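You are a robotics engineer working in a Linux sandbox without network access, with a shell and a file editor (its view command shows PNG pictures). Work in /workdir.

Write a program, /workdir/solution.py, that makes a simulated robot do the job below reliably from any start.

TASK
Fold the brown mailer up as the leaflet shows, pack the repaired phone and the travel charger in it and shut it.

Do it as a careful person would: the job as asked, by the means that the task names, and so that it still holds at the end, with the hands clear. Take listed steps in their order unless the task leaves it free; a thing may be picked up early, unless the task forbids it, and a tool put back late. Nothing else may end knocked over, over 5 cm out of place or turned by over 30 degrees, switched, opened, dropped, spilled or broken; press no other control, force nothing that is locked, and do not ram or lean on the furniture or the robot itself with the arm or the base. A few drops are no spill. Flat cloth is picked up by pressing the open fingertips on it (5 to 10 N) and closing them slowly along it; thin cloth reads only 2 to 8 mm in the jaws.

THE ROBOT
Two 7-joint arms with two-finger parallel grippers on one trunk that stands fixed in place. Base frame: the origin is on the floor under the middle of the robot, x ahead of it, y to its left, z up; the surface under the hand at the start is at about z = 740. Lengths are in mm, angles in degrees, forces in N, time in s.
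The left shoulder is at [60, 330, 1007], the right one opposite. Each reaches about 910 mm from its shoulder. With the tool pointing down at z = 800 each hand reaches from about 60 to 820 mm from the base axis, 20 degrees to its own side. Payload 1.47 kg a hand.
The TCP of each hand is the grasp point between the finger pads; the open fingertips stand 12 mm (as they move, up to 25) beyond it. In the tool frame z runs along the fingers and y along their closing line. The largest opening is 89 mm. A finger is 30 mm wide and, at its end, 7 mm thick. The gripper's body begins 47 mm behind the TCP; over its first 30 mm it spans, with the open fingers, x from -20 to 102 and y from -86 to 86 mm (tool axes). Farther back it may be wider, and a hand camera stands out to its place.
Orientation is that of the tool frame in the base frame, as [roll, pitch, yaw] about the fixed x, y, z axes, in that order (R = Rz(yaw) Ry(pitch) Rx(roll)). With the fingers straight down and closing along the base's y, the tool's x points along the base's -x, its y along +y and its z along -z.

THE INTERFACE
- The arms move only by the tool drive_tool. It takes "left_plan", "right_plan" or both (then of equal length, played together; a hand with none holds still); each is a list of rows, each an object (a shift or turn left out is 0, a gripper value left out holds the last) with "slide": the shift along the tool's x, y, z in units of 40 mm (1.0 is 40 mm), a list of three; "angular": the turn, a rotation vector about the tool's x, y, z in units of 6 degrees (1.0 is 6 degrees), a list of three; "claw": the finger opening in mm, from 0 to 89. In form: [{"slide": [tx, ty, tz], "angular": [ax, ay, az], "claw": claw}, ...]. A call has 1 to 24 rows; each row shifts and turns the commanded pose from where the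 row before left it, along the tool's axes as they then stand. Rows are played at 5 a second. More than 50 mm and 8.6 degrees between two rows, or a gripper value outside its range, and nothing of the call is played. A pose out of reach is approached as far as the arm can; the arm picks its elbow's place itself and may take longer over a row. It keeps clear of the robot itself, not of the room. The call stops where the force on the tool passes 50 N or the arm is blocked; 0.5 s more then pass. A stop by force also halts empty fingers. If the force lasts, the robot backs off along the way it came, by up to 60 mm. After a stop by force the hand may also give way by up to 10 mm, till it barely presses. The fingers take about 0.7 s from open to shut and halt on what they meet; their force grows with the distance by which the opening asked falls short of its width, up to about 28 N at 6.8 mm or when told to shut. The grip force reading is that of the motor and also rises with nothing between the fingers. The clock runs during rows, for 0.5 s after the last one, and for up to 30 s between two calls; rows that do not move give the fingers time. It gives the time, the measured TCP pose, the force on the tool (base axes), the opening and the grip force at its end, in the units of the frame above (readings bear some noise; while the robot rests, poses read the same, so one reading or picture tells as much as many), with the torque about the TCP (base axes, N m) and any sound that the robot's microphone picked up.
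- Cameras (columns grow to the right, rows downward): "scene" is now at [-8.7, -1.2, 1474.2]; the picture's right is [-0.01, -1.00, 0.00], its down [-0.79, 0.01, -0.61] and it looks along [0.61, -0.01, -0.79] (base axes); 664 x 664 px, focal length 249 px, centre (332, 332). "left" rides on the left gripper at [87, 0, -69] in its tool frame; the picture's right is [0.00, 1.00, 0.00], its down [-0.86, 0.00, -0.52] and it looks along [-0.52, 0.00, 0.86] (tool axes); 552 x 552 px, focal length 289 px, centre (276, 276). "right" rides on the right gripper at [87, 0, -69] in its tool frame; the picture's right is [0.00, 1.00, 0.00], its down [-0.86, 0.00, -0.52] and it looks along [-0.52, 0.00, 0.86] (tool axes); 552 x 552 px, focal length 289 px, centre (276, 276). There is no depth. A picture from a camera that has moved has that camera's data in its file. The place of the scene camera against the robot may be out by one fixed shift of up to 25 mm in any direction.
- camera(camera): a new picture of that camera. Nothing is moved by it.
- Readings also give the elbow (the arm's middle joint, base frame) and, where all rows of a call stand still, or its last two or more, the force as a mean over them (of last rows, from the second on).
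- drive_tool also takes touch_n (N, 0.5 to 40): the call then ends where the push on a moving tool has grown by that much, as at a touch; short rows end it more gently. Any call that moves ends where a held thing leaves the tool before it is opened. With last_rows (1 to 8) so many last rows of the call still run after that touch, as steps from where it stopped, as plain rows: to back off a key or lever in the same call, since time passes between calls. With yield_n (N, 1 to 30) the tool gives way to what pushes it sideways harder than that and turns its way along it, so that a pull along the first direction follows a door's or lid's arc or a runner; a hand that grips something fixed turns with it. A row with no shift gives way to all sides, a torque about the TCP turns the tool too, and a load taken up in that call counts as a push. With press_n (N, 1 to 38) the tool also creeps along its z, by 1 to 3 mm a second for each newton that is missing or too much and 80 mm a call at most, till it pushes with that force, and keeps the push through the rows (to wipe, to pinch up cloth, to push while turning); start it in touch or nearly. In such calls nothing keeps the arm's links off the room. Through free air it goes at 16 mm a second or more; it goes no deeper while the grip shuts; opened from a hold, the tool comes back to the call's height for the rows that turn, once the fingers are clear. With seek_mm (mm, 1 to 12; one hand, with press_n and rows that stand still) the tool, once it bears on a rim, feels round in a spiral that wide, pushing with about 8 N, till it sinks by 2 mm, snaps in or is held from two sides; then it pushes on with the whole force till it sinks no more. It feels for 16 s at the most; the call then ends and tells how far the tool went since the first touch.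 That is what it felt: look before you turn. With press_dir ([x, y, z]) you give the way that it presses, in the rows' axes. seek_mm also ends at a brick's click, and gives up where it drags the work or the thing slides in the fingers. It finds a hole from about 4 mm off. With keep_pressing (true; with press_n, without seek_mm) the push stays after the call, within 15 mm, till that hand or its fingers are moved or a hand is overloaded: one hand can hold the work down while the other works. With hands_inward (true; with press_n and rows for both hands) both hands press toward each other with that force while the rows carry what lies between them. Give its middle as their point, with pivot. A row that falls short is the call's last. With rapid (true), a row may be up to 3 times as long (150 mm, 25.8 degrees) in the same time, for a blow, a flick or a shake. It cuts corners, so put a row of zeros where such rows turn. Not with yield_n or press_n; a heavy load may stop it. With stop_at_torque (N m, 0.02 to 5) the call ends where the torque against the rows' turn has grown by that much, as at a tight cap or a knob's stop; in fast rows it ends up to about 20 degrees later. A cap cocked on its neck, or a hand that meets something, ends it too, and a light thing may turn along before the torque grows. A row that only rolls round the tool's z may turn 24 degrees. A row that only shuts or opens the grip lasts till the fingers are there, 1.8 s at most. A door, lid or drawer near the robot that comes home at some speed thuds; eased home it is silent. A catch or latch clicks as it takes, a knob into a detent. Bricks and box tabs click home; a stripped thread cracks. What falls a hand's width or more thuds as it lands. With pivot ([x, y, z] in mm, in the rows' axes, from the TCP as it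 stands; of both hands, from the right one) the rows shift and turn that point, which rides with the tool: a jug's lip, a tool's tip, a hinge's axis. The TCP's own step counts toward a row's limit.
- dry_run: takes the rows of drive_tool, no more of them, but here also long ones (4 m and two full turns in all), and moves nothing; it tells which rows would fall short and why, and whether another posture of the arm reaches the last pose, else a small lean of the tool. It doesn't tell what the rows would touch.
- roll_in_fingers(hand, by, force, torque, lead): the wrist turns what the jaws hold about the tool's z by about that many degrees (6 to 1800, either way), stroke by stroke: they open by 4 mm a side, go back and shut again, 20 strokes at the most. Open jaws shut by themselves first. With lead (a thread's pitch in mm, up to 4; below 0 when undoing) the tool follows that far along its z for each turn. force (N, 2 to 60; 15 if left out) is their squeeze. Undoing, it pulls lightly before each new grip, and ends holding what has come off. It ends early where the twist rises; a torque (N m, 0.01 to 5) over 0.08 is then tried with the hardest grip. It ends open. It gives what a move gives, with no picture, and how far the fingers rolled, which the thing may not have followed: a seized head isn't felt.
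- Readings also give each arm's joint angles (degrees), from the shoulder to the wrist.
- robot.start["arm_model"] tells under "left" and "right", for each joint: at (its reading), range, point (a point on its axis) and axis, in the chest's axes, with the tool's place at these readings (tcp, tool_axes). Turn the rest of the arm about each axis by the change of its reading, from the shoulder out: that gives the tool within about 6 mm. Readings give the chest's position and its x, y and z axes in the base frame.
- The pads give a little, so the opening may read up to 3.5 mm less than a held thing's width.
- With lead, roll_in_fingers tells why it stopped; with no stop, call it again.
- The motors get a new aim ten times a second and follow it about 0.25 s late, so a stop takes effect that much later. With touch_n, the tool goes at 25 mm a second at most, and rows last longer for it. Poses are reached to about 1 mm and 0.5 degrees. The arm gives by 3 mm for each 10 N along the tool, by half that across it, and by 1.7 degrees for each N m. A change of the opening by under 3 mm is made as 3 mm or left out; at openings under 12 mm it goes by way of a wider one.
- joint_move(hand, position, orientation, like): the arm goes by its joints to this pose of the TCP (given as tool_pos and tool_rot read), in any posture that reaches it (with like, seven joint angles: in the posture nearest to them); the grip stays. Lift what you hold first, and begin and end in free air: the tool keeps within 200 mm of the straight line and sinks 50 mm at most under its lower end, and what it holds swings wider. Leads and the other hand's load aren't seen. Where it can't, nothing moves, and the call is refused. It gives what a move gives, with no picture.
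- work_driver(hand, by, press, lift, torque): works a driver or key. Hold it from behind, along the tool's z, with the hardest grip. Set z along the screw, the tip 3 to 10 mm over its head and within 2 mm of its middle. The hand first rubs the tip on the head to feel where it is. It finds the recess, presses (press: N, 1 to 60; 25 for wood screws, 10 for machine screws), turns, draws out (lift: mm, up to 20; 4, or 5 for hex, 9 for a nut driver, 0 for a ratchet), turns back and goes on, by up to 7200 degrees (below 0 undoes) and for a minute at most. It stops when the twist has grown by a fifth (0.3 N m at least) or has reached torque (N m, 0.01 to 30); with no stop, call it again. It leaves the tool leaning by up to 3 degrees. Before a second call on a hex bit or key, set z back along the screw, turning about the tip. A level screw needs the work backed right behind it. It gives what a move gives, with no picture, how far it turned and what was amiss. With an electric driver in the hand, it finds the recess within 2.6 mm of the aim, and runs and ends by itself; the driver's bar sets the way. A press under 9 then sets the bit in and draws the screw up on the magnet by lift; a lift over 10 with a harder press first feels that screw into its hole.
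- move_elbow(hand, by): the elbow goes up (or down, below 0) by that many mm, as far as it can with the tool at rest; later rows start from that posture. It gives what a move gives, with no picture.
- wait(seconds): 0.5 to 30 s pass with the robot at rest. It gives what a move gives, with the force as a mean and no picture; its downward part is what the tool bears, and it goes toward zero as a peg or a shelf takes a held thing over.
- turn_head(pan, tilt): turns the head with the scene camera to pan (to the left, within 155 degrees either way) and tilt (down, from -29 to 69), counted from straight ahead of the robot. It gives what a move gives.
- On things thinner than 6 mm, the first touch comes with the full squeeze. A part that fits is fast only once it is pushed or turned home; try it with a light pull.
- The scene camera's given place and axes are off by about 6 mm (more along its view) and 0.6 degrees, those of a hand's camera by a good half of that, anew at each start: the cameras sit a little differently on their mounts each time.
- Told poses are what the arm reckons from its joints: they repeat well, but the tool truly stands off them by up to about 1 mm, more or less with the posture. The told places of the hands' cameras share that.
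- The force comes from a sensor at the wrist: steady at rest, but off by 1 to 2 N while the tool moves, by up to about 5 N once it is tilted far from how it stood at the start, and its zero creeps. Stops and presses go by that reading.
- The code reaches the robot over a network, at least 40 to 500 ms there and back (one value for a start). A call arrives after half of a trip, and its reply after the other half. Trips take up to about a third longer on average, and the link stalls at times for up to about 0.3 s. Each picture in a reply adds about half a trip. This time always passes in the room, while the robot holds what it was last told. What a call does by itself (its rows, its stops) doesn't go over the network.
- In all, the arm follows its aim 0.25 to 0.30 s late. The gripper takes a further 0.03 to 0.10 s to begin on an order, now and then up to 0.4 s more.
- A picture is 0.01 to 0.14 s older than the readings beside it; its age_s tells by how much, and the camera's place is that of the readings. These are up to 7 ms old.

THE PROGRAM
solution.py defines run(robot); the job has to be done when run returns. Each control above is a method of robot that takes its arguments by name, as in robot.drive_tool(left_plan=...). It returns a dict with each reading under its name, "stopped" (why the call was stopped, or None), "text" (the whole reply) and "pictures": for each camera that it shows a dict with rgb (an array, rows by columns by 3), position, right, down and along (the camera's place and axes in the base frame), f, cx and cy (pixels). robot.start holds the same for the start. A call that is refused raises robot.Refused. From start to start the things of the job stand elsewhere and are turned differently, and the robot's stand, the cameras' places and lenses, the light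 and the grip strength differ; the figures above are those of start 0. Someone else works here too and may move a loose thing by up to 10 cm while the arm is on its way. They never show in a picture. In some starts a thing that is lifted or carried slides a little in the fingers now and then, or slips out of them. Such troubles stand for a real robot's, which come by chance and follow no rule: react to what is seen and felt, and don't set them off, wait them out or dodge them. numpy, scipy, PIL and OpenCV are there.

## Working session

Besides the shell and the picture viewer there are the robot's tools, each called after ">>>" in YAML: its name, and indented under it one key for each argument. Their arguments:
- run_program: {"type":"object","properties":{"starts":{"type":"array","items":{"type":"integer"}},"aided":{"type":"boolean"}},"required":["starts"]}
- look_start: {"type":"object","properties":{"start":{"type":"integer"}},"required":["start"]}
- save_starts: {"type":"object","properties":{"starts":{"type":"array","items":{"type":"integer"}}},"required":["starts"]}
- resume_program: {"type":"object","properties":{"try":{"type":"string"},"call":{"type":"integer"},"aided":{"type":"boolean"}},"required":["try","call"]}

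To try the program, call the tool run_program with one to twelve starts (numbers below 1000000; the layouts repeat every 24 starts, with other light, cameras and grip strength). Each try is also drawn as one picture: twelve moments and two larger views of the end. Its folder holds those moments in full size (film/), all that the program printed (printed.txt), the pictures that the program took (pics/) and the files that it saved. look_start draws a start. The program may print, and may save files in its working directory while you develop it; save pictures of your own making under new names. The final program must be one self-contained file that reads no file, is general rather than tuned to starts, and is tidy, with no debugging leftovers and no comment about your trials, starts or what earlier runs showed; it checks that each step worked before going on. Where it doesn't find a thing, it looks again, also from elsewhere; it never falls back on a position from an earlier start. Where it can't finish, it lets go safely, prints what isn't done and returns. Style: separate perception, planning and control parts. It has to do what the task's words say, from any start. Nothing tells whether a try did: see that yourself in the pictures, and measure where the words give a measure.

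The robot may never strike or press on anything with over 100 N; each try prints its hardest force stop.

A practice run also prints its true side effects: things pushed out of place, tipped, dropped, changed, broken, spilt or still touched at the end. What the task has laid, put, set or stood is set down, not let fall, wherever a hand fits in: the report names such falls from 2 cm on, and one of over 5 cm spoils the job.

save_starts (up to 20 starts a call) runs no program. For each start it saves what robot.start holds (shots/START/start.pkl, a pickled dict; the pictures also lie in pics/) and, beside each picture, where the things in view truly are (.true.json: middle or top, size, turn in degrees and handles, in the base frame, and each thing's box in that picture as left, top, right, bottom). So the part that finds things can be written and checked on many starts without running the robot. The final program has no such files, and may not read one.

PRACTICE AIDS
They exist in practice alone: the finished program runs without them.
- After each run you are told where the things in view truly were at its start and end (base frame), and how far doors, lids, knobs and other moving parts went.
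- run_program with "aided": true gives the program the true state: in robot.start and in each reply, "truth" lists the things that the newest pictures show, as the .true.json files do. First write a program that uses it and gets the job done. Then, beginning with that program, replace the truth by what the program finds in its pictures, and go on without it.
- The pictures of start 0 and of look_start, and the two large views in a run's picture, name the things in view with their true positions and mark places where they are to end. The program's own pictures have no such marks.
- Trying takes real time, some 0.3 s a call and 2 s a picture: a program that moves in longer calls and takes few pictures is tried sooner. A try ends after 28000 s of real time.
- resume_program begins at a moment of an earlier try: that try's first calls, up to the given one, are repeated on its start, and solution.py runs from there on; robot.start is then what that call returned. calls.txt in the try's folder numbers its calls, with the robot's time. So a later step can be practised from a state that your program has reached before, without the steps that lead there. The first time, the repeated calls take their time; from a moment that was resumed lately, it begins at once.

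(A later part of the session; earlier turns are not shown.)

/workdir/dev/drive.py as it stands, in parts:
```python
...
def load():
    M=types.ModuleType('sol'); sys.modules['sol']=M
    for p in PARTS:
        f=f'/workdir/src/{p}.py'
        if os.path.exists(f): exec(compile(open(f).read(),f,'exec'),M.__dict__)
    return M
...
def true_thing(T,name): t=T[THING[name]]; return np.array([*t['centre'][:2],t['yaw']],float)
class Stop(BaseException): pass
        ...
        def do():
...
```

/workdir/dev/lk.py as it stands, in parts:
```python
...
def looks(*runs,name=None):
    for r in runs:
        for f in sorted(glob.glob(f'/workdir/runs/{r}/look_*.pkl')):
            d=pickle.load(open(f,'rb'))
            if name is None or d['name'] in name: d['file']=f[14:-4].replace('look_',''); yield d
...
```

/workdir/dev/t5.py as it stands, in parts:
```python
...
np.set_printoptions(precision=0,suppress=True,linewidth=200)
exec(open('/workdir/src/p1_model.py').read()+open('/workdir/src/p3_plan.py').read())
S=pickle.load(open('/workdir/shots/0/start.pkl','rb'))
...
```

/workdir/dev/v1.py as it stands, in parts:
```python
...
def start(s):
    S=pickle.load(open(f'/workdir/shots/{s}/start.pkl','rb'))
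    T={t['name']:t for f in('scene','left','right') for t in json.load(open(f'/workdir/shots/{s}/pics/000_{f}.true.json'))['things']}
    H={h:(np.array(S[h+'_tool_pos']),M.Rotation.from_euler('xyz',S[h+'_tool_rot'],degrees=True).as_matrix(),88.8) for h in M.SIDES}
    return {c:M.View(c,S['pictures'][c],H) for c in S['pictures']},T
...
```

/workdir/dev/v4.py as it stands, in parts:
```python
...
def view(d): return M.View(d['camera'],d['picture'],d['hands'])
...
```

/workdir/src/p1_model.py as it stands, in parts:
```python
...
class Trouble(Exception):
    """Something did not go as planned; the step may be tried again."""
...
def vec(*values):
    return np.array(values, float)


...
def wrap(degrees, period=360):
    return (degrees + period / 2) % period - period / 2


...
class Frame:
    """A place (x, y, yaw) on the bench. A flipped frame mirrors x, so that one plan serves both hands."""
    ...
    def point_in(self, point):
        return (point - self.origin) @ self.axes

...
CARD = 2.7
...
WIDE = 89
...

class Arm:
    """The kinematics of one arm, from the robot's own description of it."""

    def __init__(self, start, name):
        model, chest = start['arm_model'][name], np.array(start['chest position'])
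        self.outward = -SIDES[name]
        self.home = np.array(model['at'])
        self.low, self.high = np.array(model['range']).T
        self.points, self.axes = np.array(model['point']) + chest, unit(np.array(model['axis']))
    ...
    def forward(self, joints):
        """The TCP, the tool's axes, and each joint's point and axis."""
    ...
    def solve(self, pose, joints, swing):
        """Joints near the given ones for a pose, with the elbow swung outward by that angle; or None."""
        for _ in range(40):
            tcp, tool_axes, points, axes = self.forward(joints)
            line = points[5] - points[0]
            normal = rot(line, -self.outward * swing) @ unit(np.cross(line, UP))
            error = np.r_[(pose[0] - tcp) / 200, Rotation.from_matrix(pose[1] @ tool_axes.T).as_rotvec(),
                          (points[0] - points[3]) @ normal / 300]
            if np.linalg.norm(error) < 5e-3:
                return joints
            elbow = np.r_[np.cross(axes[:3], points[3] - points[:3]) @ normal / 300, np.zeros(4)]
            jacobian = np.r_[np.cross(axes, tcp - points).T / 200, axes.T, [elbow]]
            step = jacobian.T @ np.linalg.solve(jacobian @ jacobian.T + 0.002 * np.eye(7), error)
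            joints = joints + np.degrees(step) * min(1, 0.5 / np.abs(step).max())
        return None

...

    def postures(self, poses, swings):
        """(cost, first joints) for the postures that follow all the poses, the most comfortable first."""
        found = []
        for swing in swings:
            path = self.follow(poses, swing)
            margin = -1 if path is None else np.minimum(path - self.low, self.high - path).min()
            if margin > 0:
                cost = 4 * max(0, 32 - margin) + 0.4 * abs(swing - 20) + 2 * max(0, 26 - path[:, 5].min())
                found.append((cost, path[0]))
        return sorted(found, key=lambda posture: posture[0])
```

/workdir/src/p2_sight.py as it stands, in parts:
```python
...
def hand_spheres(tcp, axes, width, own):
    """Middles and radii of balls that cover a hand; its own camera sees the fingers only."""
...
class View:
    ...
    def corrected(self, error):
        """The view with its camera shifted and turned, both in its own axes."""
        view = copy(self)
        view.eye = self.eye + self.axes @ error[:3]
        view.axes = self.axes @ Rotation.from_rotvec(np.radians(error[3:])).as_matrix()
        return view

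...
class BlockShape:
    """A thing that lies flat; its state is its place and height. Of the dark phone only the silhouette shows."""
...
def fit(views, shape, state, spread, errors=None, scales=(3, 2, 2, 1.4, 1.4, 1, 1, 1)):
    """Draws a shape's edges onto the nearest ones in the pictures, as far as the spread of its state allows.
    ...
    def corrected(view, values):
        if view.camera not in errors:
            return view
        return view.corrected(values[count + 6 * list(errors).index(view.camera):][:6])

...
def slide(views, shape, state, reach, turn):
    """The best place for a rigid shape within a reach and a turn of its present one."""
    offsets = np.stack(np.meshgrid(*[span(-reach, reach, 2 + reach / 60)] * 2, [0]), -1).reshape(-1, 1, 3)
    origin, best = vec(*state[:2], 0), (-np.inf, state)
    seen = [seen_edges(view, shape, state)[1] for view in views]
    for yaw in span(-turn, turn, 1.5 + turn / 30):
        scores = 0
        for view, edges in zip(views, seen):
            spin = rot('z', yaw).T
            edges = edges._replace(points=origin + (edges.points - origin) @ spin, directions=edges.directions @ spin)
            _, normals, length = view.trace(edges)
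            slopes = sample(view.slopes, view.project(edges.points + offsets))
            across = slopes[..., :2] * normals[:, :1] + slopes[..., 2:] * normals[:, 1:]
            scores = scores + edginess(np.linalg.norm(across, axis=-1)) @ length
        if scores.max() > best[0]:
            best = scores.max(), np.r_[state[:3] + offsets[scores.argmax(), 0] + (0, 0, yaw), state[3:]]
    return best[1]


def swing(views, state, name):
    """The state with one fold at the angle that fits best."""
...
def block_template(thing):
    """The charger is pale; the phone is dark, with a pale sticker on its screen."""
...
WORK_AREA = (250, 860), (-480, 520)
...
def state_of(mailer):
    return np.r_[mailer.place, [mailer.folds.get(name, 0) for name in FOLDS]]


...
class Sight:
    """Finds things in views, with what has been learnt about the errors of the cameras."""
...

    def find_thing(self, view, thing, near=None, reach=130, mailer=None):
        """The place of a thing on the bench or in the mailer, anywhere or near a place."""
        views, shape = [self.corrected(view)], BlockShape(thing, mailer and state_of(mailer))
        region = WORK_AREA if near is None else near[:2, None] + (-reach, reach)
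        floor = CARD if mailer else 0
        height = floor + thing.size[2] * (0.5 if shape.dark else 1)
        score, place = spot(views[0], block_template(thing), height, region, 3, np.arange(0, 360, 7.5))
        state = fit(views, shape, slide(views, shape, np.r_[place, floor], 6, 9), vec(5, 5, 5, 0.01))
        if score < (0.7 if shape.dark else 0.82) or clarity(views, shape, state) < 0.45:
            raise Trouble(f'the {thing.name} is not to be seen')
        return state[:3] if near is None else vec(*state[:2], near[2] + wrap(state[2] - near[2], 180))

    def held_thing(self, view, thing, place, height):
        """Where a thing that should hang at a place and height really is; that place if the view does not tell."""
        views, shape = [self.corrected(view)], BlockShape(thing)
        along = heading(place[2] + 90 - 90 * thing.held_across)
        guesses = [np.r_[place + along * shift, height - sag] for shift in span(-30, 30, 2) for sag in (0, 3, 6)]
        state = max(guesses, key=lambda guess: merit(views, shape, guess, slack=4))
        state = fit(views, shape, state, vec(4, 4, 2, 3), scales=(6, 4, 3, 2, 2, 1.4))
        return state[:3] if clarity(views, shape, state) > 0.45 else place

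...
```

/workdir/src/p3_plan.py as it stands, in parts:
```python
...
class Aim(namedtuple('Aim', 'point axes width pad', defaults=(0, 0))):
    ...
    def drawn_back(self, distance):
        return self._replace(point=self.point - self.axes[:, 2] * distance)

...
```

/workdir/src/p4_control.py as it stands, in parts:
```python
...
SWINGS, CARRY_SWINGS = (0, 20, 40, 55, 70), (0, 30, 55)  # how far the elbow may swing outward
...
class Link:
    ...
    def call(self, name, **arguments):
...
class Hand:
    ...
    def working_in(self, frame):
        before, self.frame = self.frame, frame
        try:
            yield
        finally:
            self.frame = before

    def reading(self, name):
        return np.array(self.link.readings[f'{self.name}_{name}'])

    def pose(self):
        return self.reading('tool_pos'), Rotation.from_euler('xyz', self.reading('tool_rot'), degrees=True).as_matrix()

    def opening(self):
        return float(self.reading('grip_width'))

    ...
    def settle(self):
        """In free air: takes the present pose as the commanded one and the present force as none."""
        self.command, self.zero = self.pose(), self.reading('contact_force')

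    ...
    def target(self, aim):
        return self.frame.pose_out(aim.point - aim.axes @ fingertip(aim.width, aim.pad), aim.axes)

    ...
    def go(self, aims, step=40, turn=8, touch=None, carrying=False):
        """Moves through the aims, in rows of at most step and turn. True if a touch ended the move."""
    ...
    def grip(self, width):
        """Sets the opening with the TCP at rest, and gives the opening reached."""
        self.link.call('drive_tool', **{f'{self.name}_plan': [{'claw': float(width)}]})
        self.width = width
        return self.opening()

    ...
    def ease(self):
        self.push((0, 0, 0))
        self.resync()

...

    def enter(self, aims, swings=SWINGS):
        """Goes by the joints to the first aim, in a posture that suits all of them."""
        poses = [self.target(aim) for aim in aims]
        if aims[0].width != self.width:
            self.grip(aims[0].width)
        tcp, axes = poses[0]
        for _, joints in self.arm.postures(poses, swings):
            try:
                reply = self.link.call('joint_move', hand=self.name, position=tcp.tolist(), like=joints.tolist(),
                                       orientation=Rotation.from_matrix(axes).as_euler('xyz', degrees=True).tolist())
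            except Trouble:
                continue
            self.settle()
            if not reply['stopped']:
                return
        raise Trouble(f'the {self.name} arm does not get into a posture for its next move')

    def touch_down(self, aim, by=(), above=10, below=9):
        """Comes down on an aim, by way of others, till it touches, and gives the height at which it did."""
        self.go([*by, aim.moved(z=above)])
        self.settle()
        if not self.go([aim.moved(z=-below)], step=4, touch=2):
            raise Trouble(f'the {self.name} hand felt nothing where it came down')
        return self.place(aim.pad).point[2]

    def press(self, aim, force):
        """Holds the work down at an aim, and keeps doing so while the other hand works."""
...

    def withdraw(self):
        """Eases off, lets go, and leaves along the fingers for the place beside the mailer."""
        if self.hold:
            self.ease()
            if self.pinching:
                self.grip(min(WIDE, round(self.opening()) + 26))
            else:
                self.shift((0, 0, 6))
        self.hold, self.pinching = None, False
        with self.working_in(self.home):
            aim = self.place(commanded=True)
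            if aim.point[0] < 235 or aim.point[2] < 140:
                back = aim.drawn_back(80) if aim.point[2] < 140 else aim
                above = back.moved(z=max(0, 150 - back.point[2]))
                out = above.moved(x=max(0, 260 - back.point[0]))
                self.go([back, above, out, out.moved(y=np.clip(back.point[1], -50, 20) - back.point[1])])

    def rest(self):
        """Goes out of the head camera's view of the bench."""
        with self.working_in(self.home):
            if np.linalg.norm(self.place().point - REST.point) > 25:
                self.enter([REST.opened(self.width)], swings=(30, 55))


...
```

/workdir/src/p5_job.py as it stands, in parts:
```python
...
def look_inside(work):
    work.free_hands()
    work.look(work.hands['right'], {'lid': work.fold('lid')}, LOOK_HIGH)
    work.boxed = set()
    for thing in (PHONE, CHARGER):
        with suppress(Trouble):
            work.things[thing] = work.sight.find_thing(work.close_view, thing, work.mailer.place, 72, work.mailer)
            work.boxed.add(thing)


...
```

```bash
cd /workdir/dev; python - <<'E'
p='/workdir/src/p1_model.py'; s=open(p).read()
s=s.replace('''    def postures(self, poses, swings):''','''    def passage(self, joints, goal):
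        """Postures between two, so near each other that the tool hardly swings out of the straight line."""
        first, last = (np.r_[tcp / 200, axes[:, 2]] for tcp, axes, _, _ in map(self.forward, (joints, goal)))
        count = int(np.abs((goal - joints) / (36, 36, 36, 36, 45, 45, 90)).max()) + 1
        for part in np.arange(1, count) / count:
            stop = joints + (goal - joints) * part
            for _ in range(8):
                tcp, tool_axes, points, axes = self.forward(stop)
                error = first + (last - first) * part - np.r_[tcp / 200, tool_axes[:, 2]]
                jacobian = np.c_[np.cross(axes, tcp - points) / 200, np.cross(axes, tool_axes[:, 2])].T
                stop = np.clip(stop + damped_step(jacobian, error), self.low + 4, self.high - 4)
            yield stop

    def postures(self, poses, swings):''')
s=s.replace('''            step = jacobian.T @ np.linalg.solve(jacobian @ jacobian.T + 0.002 * np.eye(7), error)
            joints = joints + np.degrees(step) * min(1, 0.5 / np.abs(step).max())
''','''            joints = joints + damped_step(jacobian, error)
''')
s=s.replace('''class Arm:''','''def damped_step(jacobian, error):
    step = jacobian.T @ np.linalg.solve(jacobian @ jacobian.T + 0.002 * np.eye(len(error)), error)
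    return np.degrees(step) / max(1, 2 * np.abs(step).max())


class Arm:''')
open(p,'w').write(s)

p='/workdir/src/p4_control.py'; s=open(p).read()
a=s.index('    def enter('); b=s.index('    def touch_down')
s=s[:a]+'''    def swing_to(self, pose, joints):
        """One move by the joints. True if it got there."""
        try:
            reply = self.link.call('joint_move', hand=self.name, position=pose[0].tolist(), like=joints.tolist(),
                                   orientation=Rotation.from_matrix(pose[1]).as_euler('xyz', degrees=True).tolist())
        except Trouble:
            return False
        self.settle()
        return not reply['stopped']

    def enter(self, aims, swings=SWINGS):
        """Goes by the joints to the first aim, in a posture that suits all of them."""
        poses = [self.target(aim) for aim in aims]
        if aims[0].width != self.width:
            self.grip(aims[0].width)
        for _, joints in self.arm.postures(poses, swings):
            for stop in self.arm.passage(self.reading('joint angles'), joints):
                self.swing_to(self.arm.forward(stop), stop)
            if self.swing_to(poses[0], joints):
                return
        raise Trouble(f'the {self.name} arm does not get into a posture for its next move')

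'''+s[b:]
a=s.index('    def withdraw('); b=s.index('    def rest(')
s=s[:a]+'''    def withdraw(self):
        """Eases off, lets go, and leaves for the place beside the mailer: along the fingers, or up from a press."""
        pressing = self.hold and not self.pinching
        if self.hold:
            self.ease()
        if self.pinching:
            self.grip(min(WIDE, round(self.opening()) + 26))
        self.hold, self.pinching = None, False
        with self.working_in(self.home):
            aim = self.place(commanded=True)
            if aim.point[0] < 235 or aim.point[2] < 140:
                back = aim.drawn_back(80) if aim.point[2] < 140 and not pressing else aim
                x, y, z = back.point
                self.go([back._replace(point=vec(*point)) for point in (
                    (x, y, z), (x, y, max(z, 115)), (max(x, 260), y, max(z, 150)),
                    (max(x, 260), np.clip(y, -50, 20), max(z, 150)))])

'''+s[b:]
open(p,'w').write(s)

p='/workdir/src/p2_sight.py'; s=open(p).read()
a=s.index('    def find_thing'); b=s.index('    def held_thing')
s=s[:a]+'''    def find_thing(self, view, thing, near=None, reach=130, mailer=None):
        """The place of a thing on the bench or in the mailer. Near a known place its edges alone will do."""
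        views, shape = [self.corrected(view)], BlockShape(thing, mailer and state_of(mailer))
        region = WORK_AREA if near is None else near[:2, None] + (-reach, reach)
        floor = CARD if mailer else 0
        height = floor + thing.size[2] * (0.5 if shape.dark else 1)
        score, place = spot(views[0], block_template(thing), height, region, 3, np.arange(0, 360, 7.5))
        guesses = [(place, 0.45)] * (score > (0.7 if shape.dark else 0.82)) + [(near, 0.66)] * (near is not None)
        for guess, needed in guesses:
            state = fit(views, shape, slide(views, shape, np.r_[guess, floor], 6, 9), vec(5, 5, 5, 0.01))
            if clarity(views, shape, state) > needed:
                return state[:3] if near is None else vec(*state[:2], near[2] + wrap(state[2] - near[2], 180))
        raise Trouble(f'the {thing.name} is not to be seen')

'''+s[b:]
s=s.replace("    return best\n\n\ndef blank_template","    return float(best[0]), best[1]\n\n\ndef blank_template")
open(p,'w').write(s)

p='/workdir/src/p5_job.py'; s=open(p).read()
s=s.replace("work.things[thing] = work.sight.find_thing(work.close_view, thing, work.mailer.place, 72, work.mailer)","work.things[thing] = work.sight.find_boxed(work.close_view, thing, work.mailer, work.charger_side)")
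open(p,'w').write(s)
E
cat > v12.py <<'E'
from v4 import *
TH={'phone':M.PHONE,'charger':M.CHARGER}
rec={}
cl,sp=M.clarity,M.spot
def clarity(*a): rec['cl']=cl(*a); return rec['cl']
def spot(*a): r=sp(*a); rec['sc']=r[0]; return r
M.clarity,M.spot=clarity,spot
def sight(d): S=M.Sight(); S.errors=d['errors']; return S
if __name__=='__main__':
  for d in list(looks('071_start17','071_start12',name=['find_thing'])):
    v=d['views'][0]
    if v['camera']=='scene' or 20<int(d['file'][-3:])and '17/' in d['file']: continue
    th=TH[d['args'][0][1]]; tr=drive.true_thing(v['truth'],th.name); out=''
    M.spot=lambda *a:(0,None)
    for off in((0,0,0),(4,3,8),(70,0,0),(0,-50,30),(25,10,0)):
        try: p=sight(d).find_thing(view(v),th,d['args'][1]+off); e=p-tr; e[2]=M.wrap(e[2],180)
        except M.Trouble: e='none'
        out+=f" | {e} {rec['cl']:.2f}"
    print(d['file'][4:],th.name,out)
E
python v12.py; python - <<'E'
import drive,pickle,numpy as np
M=drive.load(); A=M.Arm(pickle.load(open('/workdir/shots/12/start.pkl','rb')),'right'); F=M.Frame((468,0,-90))
for a,b in(([-90,52,103,134,-42,64,-143],[8,-8,2,135,-1,48,99]),([-90,52,103,134,-42,64,-143],[-30,0,15,134,48,72,132]),([-139,40,137,141,-27,72,14],[13,57,35,49,-29,81,19])):
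    a,b=np.array(a,float),np.array(b,float); st=[a,*A.passage(a,b),b]
    P=np.array([[*F.point_in(A.forward(q)[0]),(lambda B:(F.point_in(B[:,:3])[:,0]-B[:,3]).min())(M.hand_spheres(*A.forward(q)[:2],89,False))] for u,v in zip(st,st[1:]) for q in np.linspace(u,v,9)])
    print(len(st)-2,P.min(0),P.max(0),np.abs(np.diff(st,axis=0)).max(0))
E
```

```text
start17/006 phone  | [ 0.1  1.1 -0.1] 0.90 | [ 3.3  2.2 -0.1] 0.88 | none 0.20 | none 0.28 | none 0.65
start17/007 phone  | [ 1.6  1.9 -0.1] 0.89 | [ 1.6  1.9 -0.1] 0.89 | none 0.14 | none 0.32 | none 0.58
start17/011 charger  | [-0.2  0.9 -0.9] 0.82 | [-0.2  0.9 -0.5] 0.82 | none 0.39 | none 0.15 | none 0.39
start17/012 charger  | [ 0.   0.9 -1. ] 0.77 | [ 0.   0.9 -1.2] 0.77 | none 0.65 | none 0.16 | none 0.64
start17/016 charger  | [-0.4  1.  -0.3] 0.82 | [-0.3  1.  -0.6] 0.82 | none 0.38 | none 0.15 | none 0.39
start17/017 charger  | [ 0.1  1.  -1.2] 0.80 | [ 0.1  1.  -1.1] 0.80 | none 0.59 | none 0.15 | none 0.62
start12/006 phone  | [ 0.8 -0.9 -0.5] 0.90 | [ 0.8 -0.9 -0.6] 0.90 | none 0.26 | none 0.31 | none 0.20
start12/007 phone  | [ 0.7 -0.4 -0.1] 0.91 | [ 0.7 -0.4 -0.1] 0.91 | none 0.30 | none 0.29 | none 0.21
start12/011 phone  | [ 0.8 -0.9 -0.1] 0.91 | [ 0.8 -0.8 -0.1] 0.91 | none 0.37 | none 0.33 | none 0.20
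start12/012 phone  | [ 0.5 -0.7  0.2] 0.89 | [ 0.5 -0.7  0.2] 0.89 | none 0.41 | none 0.27 | none 0.20
start12/016 charger  | [ 1.3 -0.  -0.3] 0.86 | [ 1.2 -0.  -0.2] 0.86 | none 0.06 | none 0.12 | none 0.19
start12/017 charger  | [ 0.9  0.2 -0.2] 0.85 | [ 0.9  0.2 -0.2] 0.85 | none 0.08 | none 0.11 | none 0.20
2 [257.8 -19.8 108.2 161.4] [267.9  14.7 185.  212.4] [73.4 31.5 74.8  2.1 28.9 13.3 80.7]
3 [261.7 -52.8 125.7 183.4] [277.5  -7.  188.4 248.6] [33.3 54.6 33.5  3.5 66.  21.2 68.8]
4 [  2.1 -83.2 155.1 -69.8] [389.5 200.2 233.3 315.4] [32.1 14.3 21.9 36.   7.5  8.7  1. ]
```

```bash
cd /workdir; ls; ls dev src; wc -l src/*.py; cat solution.py; cat dev/rs.sh; cat dev/drive.py
```

```text
dev
pics
runs
shots
solution.py
src
start0
dev:
__pycache__
a.png
b.png
drive.py
fing.py
geo.py
kin.py
lib0.py
lib1.py
lk.py
m0.png
m1.png
m2.png
m3.png
model.py
mont.py
o1.py
ortho.py
plan.py
rs.sh
smoke.py
steps.py
steps2.py
steps3.py
steps4.py
summ.py
t1.py
t2.py
t3.py
t4.py
t5.py
t6.py
t7.py
t8.py
t9.py
v1.py
v10.py
v11.py
v12.py
v2.py
v3.py
v4.py
v5.py
v6.py
v7.py
v8.py
v9.py
x1.py

src:
p1_model.py
p2_sight.py
p3_plan.py
p4_control.py
p5_job.py
  259 src/p1_model.py
  410 src/p2_sight.py
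  287 src/p3_plan.py
  242 src/p4_control.py
  552 src/p5_job.py
 1750 total
import sys; sys.path.insert(0,'/workdir/dev')
import drive
def run(robot): drive.run(robot,)
#!/bin/bash
# writes a dev solution.py: rs.sh "<arguments of drive.run>"
cat > /workdir/solution.py <<EOT
import sys; sys.path.insert(0,'/workdir/dev')
import drive
def run(robot): drive.run(robot,$1)
EOT
"""Development driver: runs the parts in src with logging, optional truth instead of vision, and resumable states."""
import os,sys,pickle,time,types,traceback,numpy as np
np.set_printoptions(precision=1,suppress=True,linewidth=220)
PARTS=['p1_model','p2_sight','p3_plan','p4_control','p5_job']
def source(): return ''.join(open(f'/workdir/src/{p}.py').read() for p in PARTS if os.path.exists(f'/workdir/src/{p}.py'))
def load():
    M=types.ModuleType('sol'); sys.modules['sol']=M
    for p in PARTS:
        f=f'/workdir/src/{p}.py'
        if os.path.exists(f): exec(compile(open(f).read(),f,'exec'),M.__dict__)
    return M
NAMES={'front':'front wall','back':'back wall','lid':'lid','tuck':'tuck flap'}
for s in('left','right'):
    NAMES.update({f'{s} {k}':f'{s} {v}' for k,v in {'front ear':'front ear','back ear':'back ear','outer':'outer wall','top':'wall top','inner':'inner wall','wing':'lid wing'}.items()})
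THING={'phone':'repaired phone','charger':'travel charger'}
AB=lambda n:''.join(w[0] for w in n.split()).upper()
def true_mailer(T): m=T['brown mailer']; return np.array([*m['centre'][:2],m['yaw']],float),{k:T[v]['now'] for k,v in NAMES.items() if v in T}
def true_thing(T,name): t=T[THING[name]]; return np.array([*t['centre'][:2],t['yaw']],float)
class Stop(BaseException): pass
def run(robot,resume=None,until=None,patch=None,skip=(),record=True,strict=False):
    M=load(); T={}; log=open('log.txt','w',buffering=1); t0=time.time(); S=types.SimpleNamespace(n=0,shown={},work=None,rec=0,step='')
    def upd(r):
        for t in r.get('truth') or []: T[t['name'].replace('brown mailer ','')]=t
    upd(robot.start)
    def changes():
        if 'brown mailer' not in T or S.work is None or S.work.mailer is None: return ''
        p,f=true_mailer(T); q=S.work.mailer.place; d=M.Frame(q).point_in(np.r_[p[:2],740])[:2]; dy=M.wrap(p[2]-q[2])
        now={AB(k):round(v) for k,v in f.items()}; now['box']=f'({d[0]:.0f},{d[1]:.0f},{dy:.0f})'; now['tilt']=T['brown mailer']['tilt']
        for n in THING:
            if THING[n] in T: t=T[THING[n]]; now[n]=f"({t['centre'][0]:.0f},{t['centre'][1]:.0f},{t['centre'][2]-740:.0f},{t['yaw']:.0f},t{t['tilt']})"
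        out=' '.join(f'{k}={v}' for k,v in now.items() if S.shown.get(k,0)!=v); S.shown=now; return out
    call=M.Link.call
    def logged(self,name,**k):
        try: r=call(self,name,**k)
        except M.Trouble as e: log.write(f'   {e}\n'[:300]); raise
        S.n+=1; upd(r); hs=[h for h in('left','right') if h+'_plan' in k or k.get('hand')==h]; where=''
        fr=[f for f in traceback.extract_stack() if f.filename.endswith('p5_job.py')]
        if S.work:
            for h in hs:
                H=S.work.hands[h]; where+=f' {h[0]}{H.place().point} w{H.opening():.0f} F{H.force()}'
                if name=='joint_move': where+=f' q{H.reading("joint angles").round().astype(int)}'
            for h,H in S.work.hands.items():
                if h not in hs and H.hold: where+=f' [{h[0]}F{H.force().round().astype(int)}]'
        extra=[l[:160] for l in r['text'].split('\n') if 'heard' in l or 'out of reach' in l]+(['touch' if 'as was asked' in r['stopped'] else r['stopped'][:130]] if r.get('stopped') else [])
        log.write(f"{S.n} t{self.readings['time_s']:.0f} {fr[-1].name if fr else ''}:{fr[-1].lineno if fr else ''} {name[:5]}{where} {changes()} {' | '.join(extra)}\n")
        return r
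    M.Link.call=logged
    if not hasattr(M,'View'): M.View=lambda camera,picture,hands,*a: (camera,picture,hands)
    view=M.Workplace.view
    def viewed(self,camera):
        v=view(self,camera); S.last=S.__dict__.get('last',[])[-11:]+[(v,dict(camera=camera,picture=S.pic,hands={n:(*h.pose(),h.opening()) for n,h in self.hands.items()},
            joints={n:h.reading('joint angles') for n,h in self.hands.items()},truth=dict(T),call=S.n))]
        return v
    M.Workplace.view=viewed
    pic=M.Link.picture
    def pictured(self,c): S.pic=pic(self,c); return S.pic
    M.Link.picture=pictured
    def plain(a):
        if isinstance(a,M.Mailer): return ('Mailer',a.place,dict(a.folds))
        if isinstance(a,M.Thing): return ('Thing',a.name)
        if isinstance(a,dict): return {plain(k):plain(v) for k,v in a.items()}
        return a
    def wrapped(name,f):
        def g(self,view,*a,**k):
            views=[view]+(a[0] if name=='calibrate' else []); args=a[1:] if name=='calibrate' else a
            data=[d for v in views for w,d in S.last if w is v]; t=time.time(); res=None; S.cl=S.sc=np.nan
            try: res=f(self,view,*a,**k); return res
            finally:
                if record and data:
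                    S.rec+=1; pickle.dump(dict(name=name,views=data,args=[plain(x) for x in args],kw=plain(k),step=S.step,result=plain(res),errors=self.errors),open(f'look_{S.rec:03d}.pkl','wb'))
                msg=''; TT=data[-1]['truth'] if data else T
                if isinstance(res,M.Mailer):
                    msg=f'{res.place} '+' '.join(f'{AB(k)}={res.folds[k]:.0f}' for k in (a[1] if name=='follow_mailer' else ()))
                    if 'brown mailer' in TT:
                        p,fo=true_mailer(TT); e=np.r_[M.Frame(p).point_in(np.r_[res.place[:2],740])[:2],M.wrap(res.place[2]-p[2])]
                        msg+=f' ERR {e} '+' '.join(f'{AB(k)}{res.folds.get(k,0)-v:+.0f}' for k,v in fo.items() if abs(res.folds.get(k,0)-v)>4)
                elif isinstance(res,np.ndarray) and a and isinstance(a[0],M.Thing):
                    msg=f'{a[0].name} {res}'
                    if THING[a[0].name] in TT: e=res[:3]-true_thing(TT,a[0].name); e[2]=M.wrap(e[2],180); msg+=f' ERR {e}'
                else: msg=(a[0].name+' ' if a and isinstance(a[0],M.Thing) else '')+str(res)
                log.write(f'   SEEN {S.rec} {name} {view.camera[0]} {msg} sc{S.sc:.2f} cl{S.cl:.2f} ({time.time()-t:.1f}s)\n')
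        return g
    cl,sp=M.clarity,M.spot
    def clarity(*a): S.cl=cl(*a); return S.cl
    def spot(*a): r=sp(*a); S.sc=r[0]; return r
    M.clarity,M.spot=clarity,spot
    for name in('follow_mailer','find_blank','calibrate','find_thing','held_thing','bench_edge'):
        setattr(M.Sight,name,wrapped(name,getattr(M.Sight,name)))
    init=M.Workplace.__init__
    def inited(self,robot): init(self,robot); S.work=self
    M.Workplace.__init__=inited
    def save(work,tag):
        holds={id(v):k for k,v in M.__dict__.items() if isinstance(v,M.Aim)}
        st=dict(T=T,n=S.n,step=S.step,model={k:S.model[k] for k in('arm_model','chest position')},
                work={k:v for k,v in work.__dict__.items() if k not in('link','hands','sight','overview','close_view')},sight=work.sight.__dict__,overview=work.overview,
                hands={n:dict(home=h.home,width=h.width,zero=h.zero,command=h.command,pinching=h.pinching,hold=holds.get(id(h.hold),h.hold)) for n,h in work.hands.items()})
        pickle.dump(st,open(f'state_{S.n}.pkl','wb'))
    carry_out=M.carry_out
    def carried_out(work,step):
        if step.words==until: raise Stop
        if step.words in skip or (S.skipping and step.words!=S.skipping): return True
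        S.skipping=None; S.step=step.words
        def do():
            save(work,step.words); log.write(f'=== {step.words} (resume at {S.n})\n'); n=S.start=S.n
            if strict and S.prev==step.words and 'bring' not in step.words and 'pack' not in step.words: print('RETRY needed:',step.words); raise Stop
            S.prev=step.words
            try: step.do()
            except M.Trouble as e:
                log.write(f'   TROUBLE {e}\n')
                if strict and not('phone' in str(e) or 'charger' in str(e) or 'slipped' in str(e)): print(n,'TROUBLE',e); raise Stop
                raise
        def check():
            try: step.check and step.check()
            finally:
                if work.mailer and ('bring' not in step.words or step.done()): print(f'{S.start} {step.words}:',' '.join(f'{AB(k)}={v:.0f}' for k,v in work.mailer.folds.items() if abs(v-S.folds.get(k,0))>3)); S.folds=dict(work.mailer.folds)
        return carry_out(work,step._replace(do=do,check=check))
    M.carry_out=carried_out; S.skipping=S.prev=None; S.folds={}; S.model=robot.start
    if resume:
        st=pickle.load(open('/workdir/runs/'+resume,'rb')); T.update(st['T']); S.n=st['n']; S.skipping=st['step']; S.model=st['model']
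        if 'left_tool_pos' not in robot.start: robot.start.update(robot.wait(seconds=.5)); S.n+=1
        robot.start.update(st['model'])
        def restore(work,robot):
            inited(work,robot)
            work.__dict__.update(st['work']); work.sight.__dict__.update(st['sight']); work.overview=st['overview']; work.know(work.mailer); S.folds=dict(work.mailer.folds)
            for n,d in st['hands'].items():
                work.hands[n].__dict__.update(d)
                if isinstance(d['hold'],str): work.hands[n].hold=getattr(M,d['hold'])
        M.Workplace.__init__=restore
    S.T=T; S.log=log
    if patch: patch(M,S)
    try: M.run(robot)
    except Stop: pass
    print(f'{S.n} calls, {time.time()-t0:.0f} s')
```

```bash
cd /workdir; cat src/p1_model.py
```

```text
"""Folds the brown mailer as its leaflet shows, packs the phone and the charger, and shuts it.

Lengths are in mm, angles in degrees, forces in N. The mailer's frame has its origin on the bench
under the middle of the base, y toward the lid and x toward the right side wall.
"""
import re
from collections import namedtuple
from contextlib import contextmanager, suppress
from copy import copy
from functools import partial
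from itertools import cycle, islice, permutations, product

import cv2
import numpy as np
from scipy.spatial.transform import Rotation


class Trouble(Exception):
    """Something did not go as planned; the step may be tried again."""


# ======================================================================== geometry

def vec(*values):
    return np.array(values, float)


def unit(v):
    return v / np.linalg.norm(v, axis=-1, keepdims=True)


def rot(axis, degrees):
    axis = np.eye(3)['xyz'.index(axis)] if isinstance(axis, str) else unit(vec(*axis))
    cross = np.array([[0, -axis[2], axis[1]], [axis[2], 0, -axis[0]], [-axis[1], axis[0], 0]])
    angle = np.radians(degrees)
    return np.eye(3) + np.sin(angle) * cross + (1 - np.cos(angle)) * cross @ cross


def turn_between(a, b):
    """The rotation vector, in degrees about the axes a, that leads to the axes b."""
    return np.degrees(Rotation.from_matrix(a.T @ b).as_rotvec())


def heading(degrees):
    return rot('z', degrees)[:, 0]


def wrap(degrees, period=360):
    return (degrees + period / 2) % period - period / 2


def ramp(x, xs, ys):
    return float(np.interp(x, xs, ys))


def span(first, last, step):
    """Evenly spaced values from first to last, both included, at most step apart."""
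    return np.linspace(first, last, int(np.ceil(abs(last - first) / step)) + 1)


def rectangle(x0, x1, y0, y1):
    return [(x0, y0), (x1, y0), (x1, y1), (x0, y1)]


def within(points, outline, margin=0):
    """Which points lie in a convex outline, or less than the margin outside it."""
    corners = np.array(outline, float)
    sides = unit(np.roll(corners, -1, 0) - corners)
    offsets = points[..., None, :2] - corners
    left = sides[:, 0] * offsets[..., 1] - sides[:, 1] * offsets[..., 0]
    return (left >= -margin).all(-1) | (left <= margin).all(-1)


BENCH = 740.0
UP = vec(0, 0, 1)


class Frame:
    """A place (x, y, yaw) on the bench. A flipped frame mirrors x, so that one plan serves both hands."""

    def __init__(self, place, flipped=False):
        sign = -1 if flipped else 1
        self.origin = vec(place[0], place[1], BENCH)
        self.axes = rot('z', place[2]) @ np.diag([sign, 1, 1])
        self.jaws = np.diag([1, sign, 1])

    def point_out(self, point):
        return self.origin + point @ self.axes.T

    def point_in(self, point):
        return (point - self.origin) @ self.axes

    def pose_out(self, point, axes):
        return self.point_out(point), self.axes @ axes @ self.jaws

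    def pose_in(self, point, axes):
        return self.point_in(point), self.axes.T @ axes @ self.jaws


WORLD = Frame((0, 0, 0))


# ======================================================================== models

CARD = 2.7
SIDES = {'right': 1, 'left': -1}
Panel = namedtuple('Panel', 'parent hinge axis outline')


def mailer_panels():
    """The panels of the flat blank, each with the crease that joins it to its parent."""
    panels = {
        'base': Panel(None, None, None, rectangle(-98.3, 98.3, -56.5, 56.5)),
        'front': Panel('base', (0, -56.5), (-1, 0), rectangle(-95, 95, -117, -56.5)),
        'back': Panel('base', (0, 56.5), (1, 0), rectangle(-95, 95, 56.5, 117.4)),
        'lid': Panel('back', (0, 117.4), (1, 0), rectangle(-87, 87, 117.4, 227.2)),
        'tuck': Panel('lid', (0, 227.2), (1, 0), [(-82, 227.2), (82, 227.2), (82, 263), (75, 277), (60, 282),
                                                  (-60, 282), (-75, 277), (-82, 263)]),
    }
    ear = [(95, 59.5), (147, 59.5), (147, 99.5), (124, 113.4), (95, 114.8)]
    for side, sign in SIDES.items():
        for name, parent, outline in (
                ('front ear', 'front', [(x, -y) for x, y in ear]),
                ('back ear', 'back', ear),
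                ('outer', 'base', rectangle(98.3, 159.3, -58, 58)),
                ('top', f'{side} outer', rectangle(159.3, 166.1, -54, 54)),
                ('inner', f'{side} top', [(166.1, -54), (226.8, -51.3), (226.8, 51.3), (166.1, 54)]),
                ('wing', 'lid', [(87, 120), (105, 126), (126, 144), (138.5, 168), (138.5, 202.5), (87, 220)])):
            outline = [(sign * x, y) for x, y in outline]
            panels[f'{side} {name}'] = Panel(parent, (outline[0][0], 0), (0, -sign), outline)
    return panels


PANELS = mailer_panels()


def panel_poses(folds):
    """Each panel's middle plane in the mailer's frame, for the given fold angles."""
    poses = {'base': (np.eye(3), UP * CARD / 2)}
    for name, panel in PANELS.items():
        if panel.parent:
            axes, origin = poses[panel.parent]
            turn, hinge = rot((*panel.axis, 0), folds.get(name, 0)), vec(*panel.hinge, 0)
            poses[name] = axes @ turn, origin + axes @ (hinge - turn @ hinge)
    return poses


# The mailer's state: its place (x, y, yaw) and the angles of its folds.
Mailer = namedtuple('Mailer', 'place folds')

# A thing to pack: its size, the axis by which it is held in the mailer, and its seat (x, y, yaw) there.
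Thing = namedtuple('Thing', 'name size held_across seat')
PHONE = Thing('phone', (49, 114, 16), 0, (-22.5, -1, 90))
CHARGER = Thing('charger', (38, 52, 20), 1, (59, -1, 0))

WIDE = 89


def finger_reach(width):
    """How far the fingertips stand beyond the TCP; they swing on 55 mm links."""
    return np.sqrt(55 ** 2 - (width / 2 - 9) ** 2) - 29.7


def shut_fingers():
    """Points on the surface of the shut fingers, from the middle of their tips, in tool axes."""
    profile = [(0, 0), (6.5, 0), (7, -11), (13, -11), (13, -43)]
    rim = np.vstack([np.linspace(a, b, 14) for a, b in zip(profile, profile[1:])])
    return np.array([(x, sign * y, z) for x in span(-15, 15, 4) for sign in (1, -1) for y, z in rim])


SHUT_FINGERS = shut_fingers()


def damped_step(jacobian, error):
    step = jacobian.T @ np.linalg.solve(jacobian @ jacobian.T + 0.002 * np.eye(len(error)), error)
    return np.degrees(step) / max(1, 2 * np.abs(step).max())


class Arm:
    """The kinematics of one arm, from the robot's own description of it."""

    def __init__(self, start, name):
        model, chest = start['arm_model'][name], np.array(start['chest position'])
        self.outward = -SIDES[name]
        self.home = np.array(model['at'])
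        self.low, self.high = np.array(model['range']).T
        self.points, self.axes = np.array(model['point']) + chest, unit(np.array(model['axis']))
        self.tool = np.array(model['tcp']) + chest, np.array(model['tool_axes']).T
        self.shoulder = self.points[0]

    def forward(self, joints):
        """The TCP, the tool's axes, and each joint's point and axis."""
        turn, shift, points, axes = np.eye(3), np.zeros(3), [], []
        for point, axis, angle in zip(self.points, self.axes, joints - self.home):
            points.append(turn @ point + shift)
            axes.append(turn @ axis)
            step = rot(axis, angle)
            shift, turn = shift + turn @ (point - step @ point), turn @ step
        return turn @ self.tool[0] + shift, turn @ self.tool[1], np.array(points), np.array(axes)

    def solve(self, pose, joints, swing):
        """Joints near the given ones for a pose, with the elbow swung outward by that angle; or None."""
        for _ in range(40):
            tcp, tool_axes, points, axes = self.forward(joints)
            line = points[5] - points[0]
            normal = rot(line, -self.outward * swing) @ unit(np.cross(line, UP))
            error = np.r_[(pose[0] - tcp) / 200, Rotation.from_matrix(pose[1] @ tool_axes.T).as_rotvec(),
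                          (points[0] - points[3]) @ normal / 300]
            if np.linalg.norm(error) < 5e-3:
                return joints
            elbow = np.r_[np.cross(axes[:3], points[3] - points[:3]) @ normal / 300, np.zeros(4)]
            jacobian = np.r_[np.cross(axes, tcp - points).T / 200, axes.T, [elbow]]
            joints = joints + damped_step(jacobian, error)
        return None

    def follow(self, poses, swing):
        """The joints for each of the poses in turn, or None if one is out of reach."""
        point, axes = poses[0]
        wrist = point - 200 * axes[:, 2] - self.shoulder
        twist = 75 * np.sign(swing)
        joints = vec(-self.outward * np.degrees(np.arctan2(wrist[1], wrist[0])) - twist, 6 + swing, twist,
                     132, -swing, 57, 0)
        _, now, _, joint_axes = self.forward(joints)
        joints[6] = (np.degrees(np.arctan2(axes[:, 0] @ now[:, 1], axes[:, 0] @ now[:, 0]))
                     * np.sign(joint_axes[6] @ now[:, 2]))
        path = []
        for pose in poses:
            joints = self.solve(pose, joints, swing)
            if joints is None:
                return None
            path.append(joints)
        path = np.array(path)
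        return path - 360 * np.round((path.max(0) + path.min(0) - self.low - self.high) / 720)

    def passage(self, joints, goal):
        """Postures between two, so near each other that the tool hardly swings out of the straight line."""
        first, last = (np.r_[tcp / 200, axes[:, 2]] for tcp, axes, _, _ in map(self.forward, (joints, goal)))
        count = int(np.abs((goal - joints) / (36, 36, 36, 36, 45, 45, 90)).max()) + 1
        for part in np.arange(1, count) / count:
            stop = joints + (goal - joints) * part
            for _ in range(8):
                tcp, tool_axes, points, axes = self.forward(stop)
                error = first + (last - first) * part - np.r_[tcp / 200, tool_axes[:, 2]]
                jacobian = np.c_[np.cross(axes, tcp - points) / 200, np.cross(axes, tool_axes[:, 2])].T
                stop = np.clip(stop + damped_step(jacobian, error), self.low + 4, self.high - 4)
            yield stop

    def postures(self, poses, swings):
        """(cost, first joints) for the postures that follow all the poses, the most comfortable first."""
        found = []
        for swing in swings:
            path = self.follow(poses, swing)
            margin = -1 if path is None else np.minimum(path - self.low, self.high - path).min()
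            if margin > 0:
                cost = 4 * max(0, 32 - margin) + 0.4 * abs(swing - 20) + 2 * max(0, 26 - path[:, 5].min())
                found.append((cost, path[0]))
        return sorted(found, key=lambda posture: posture[0])
```

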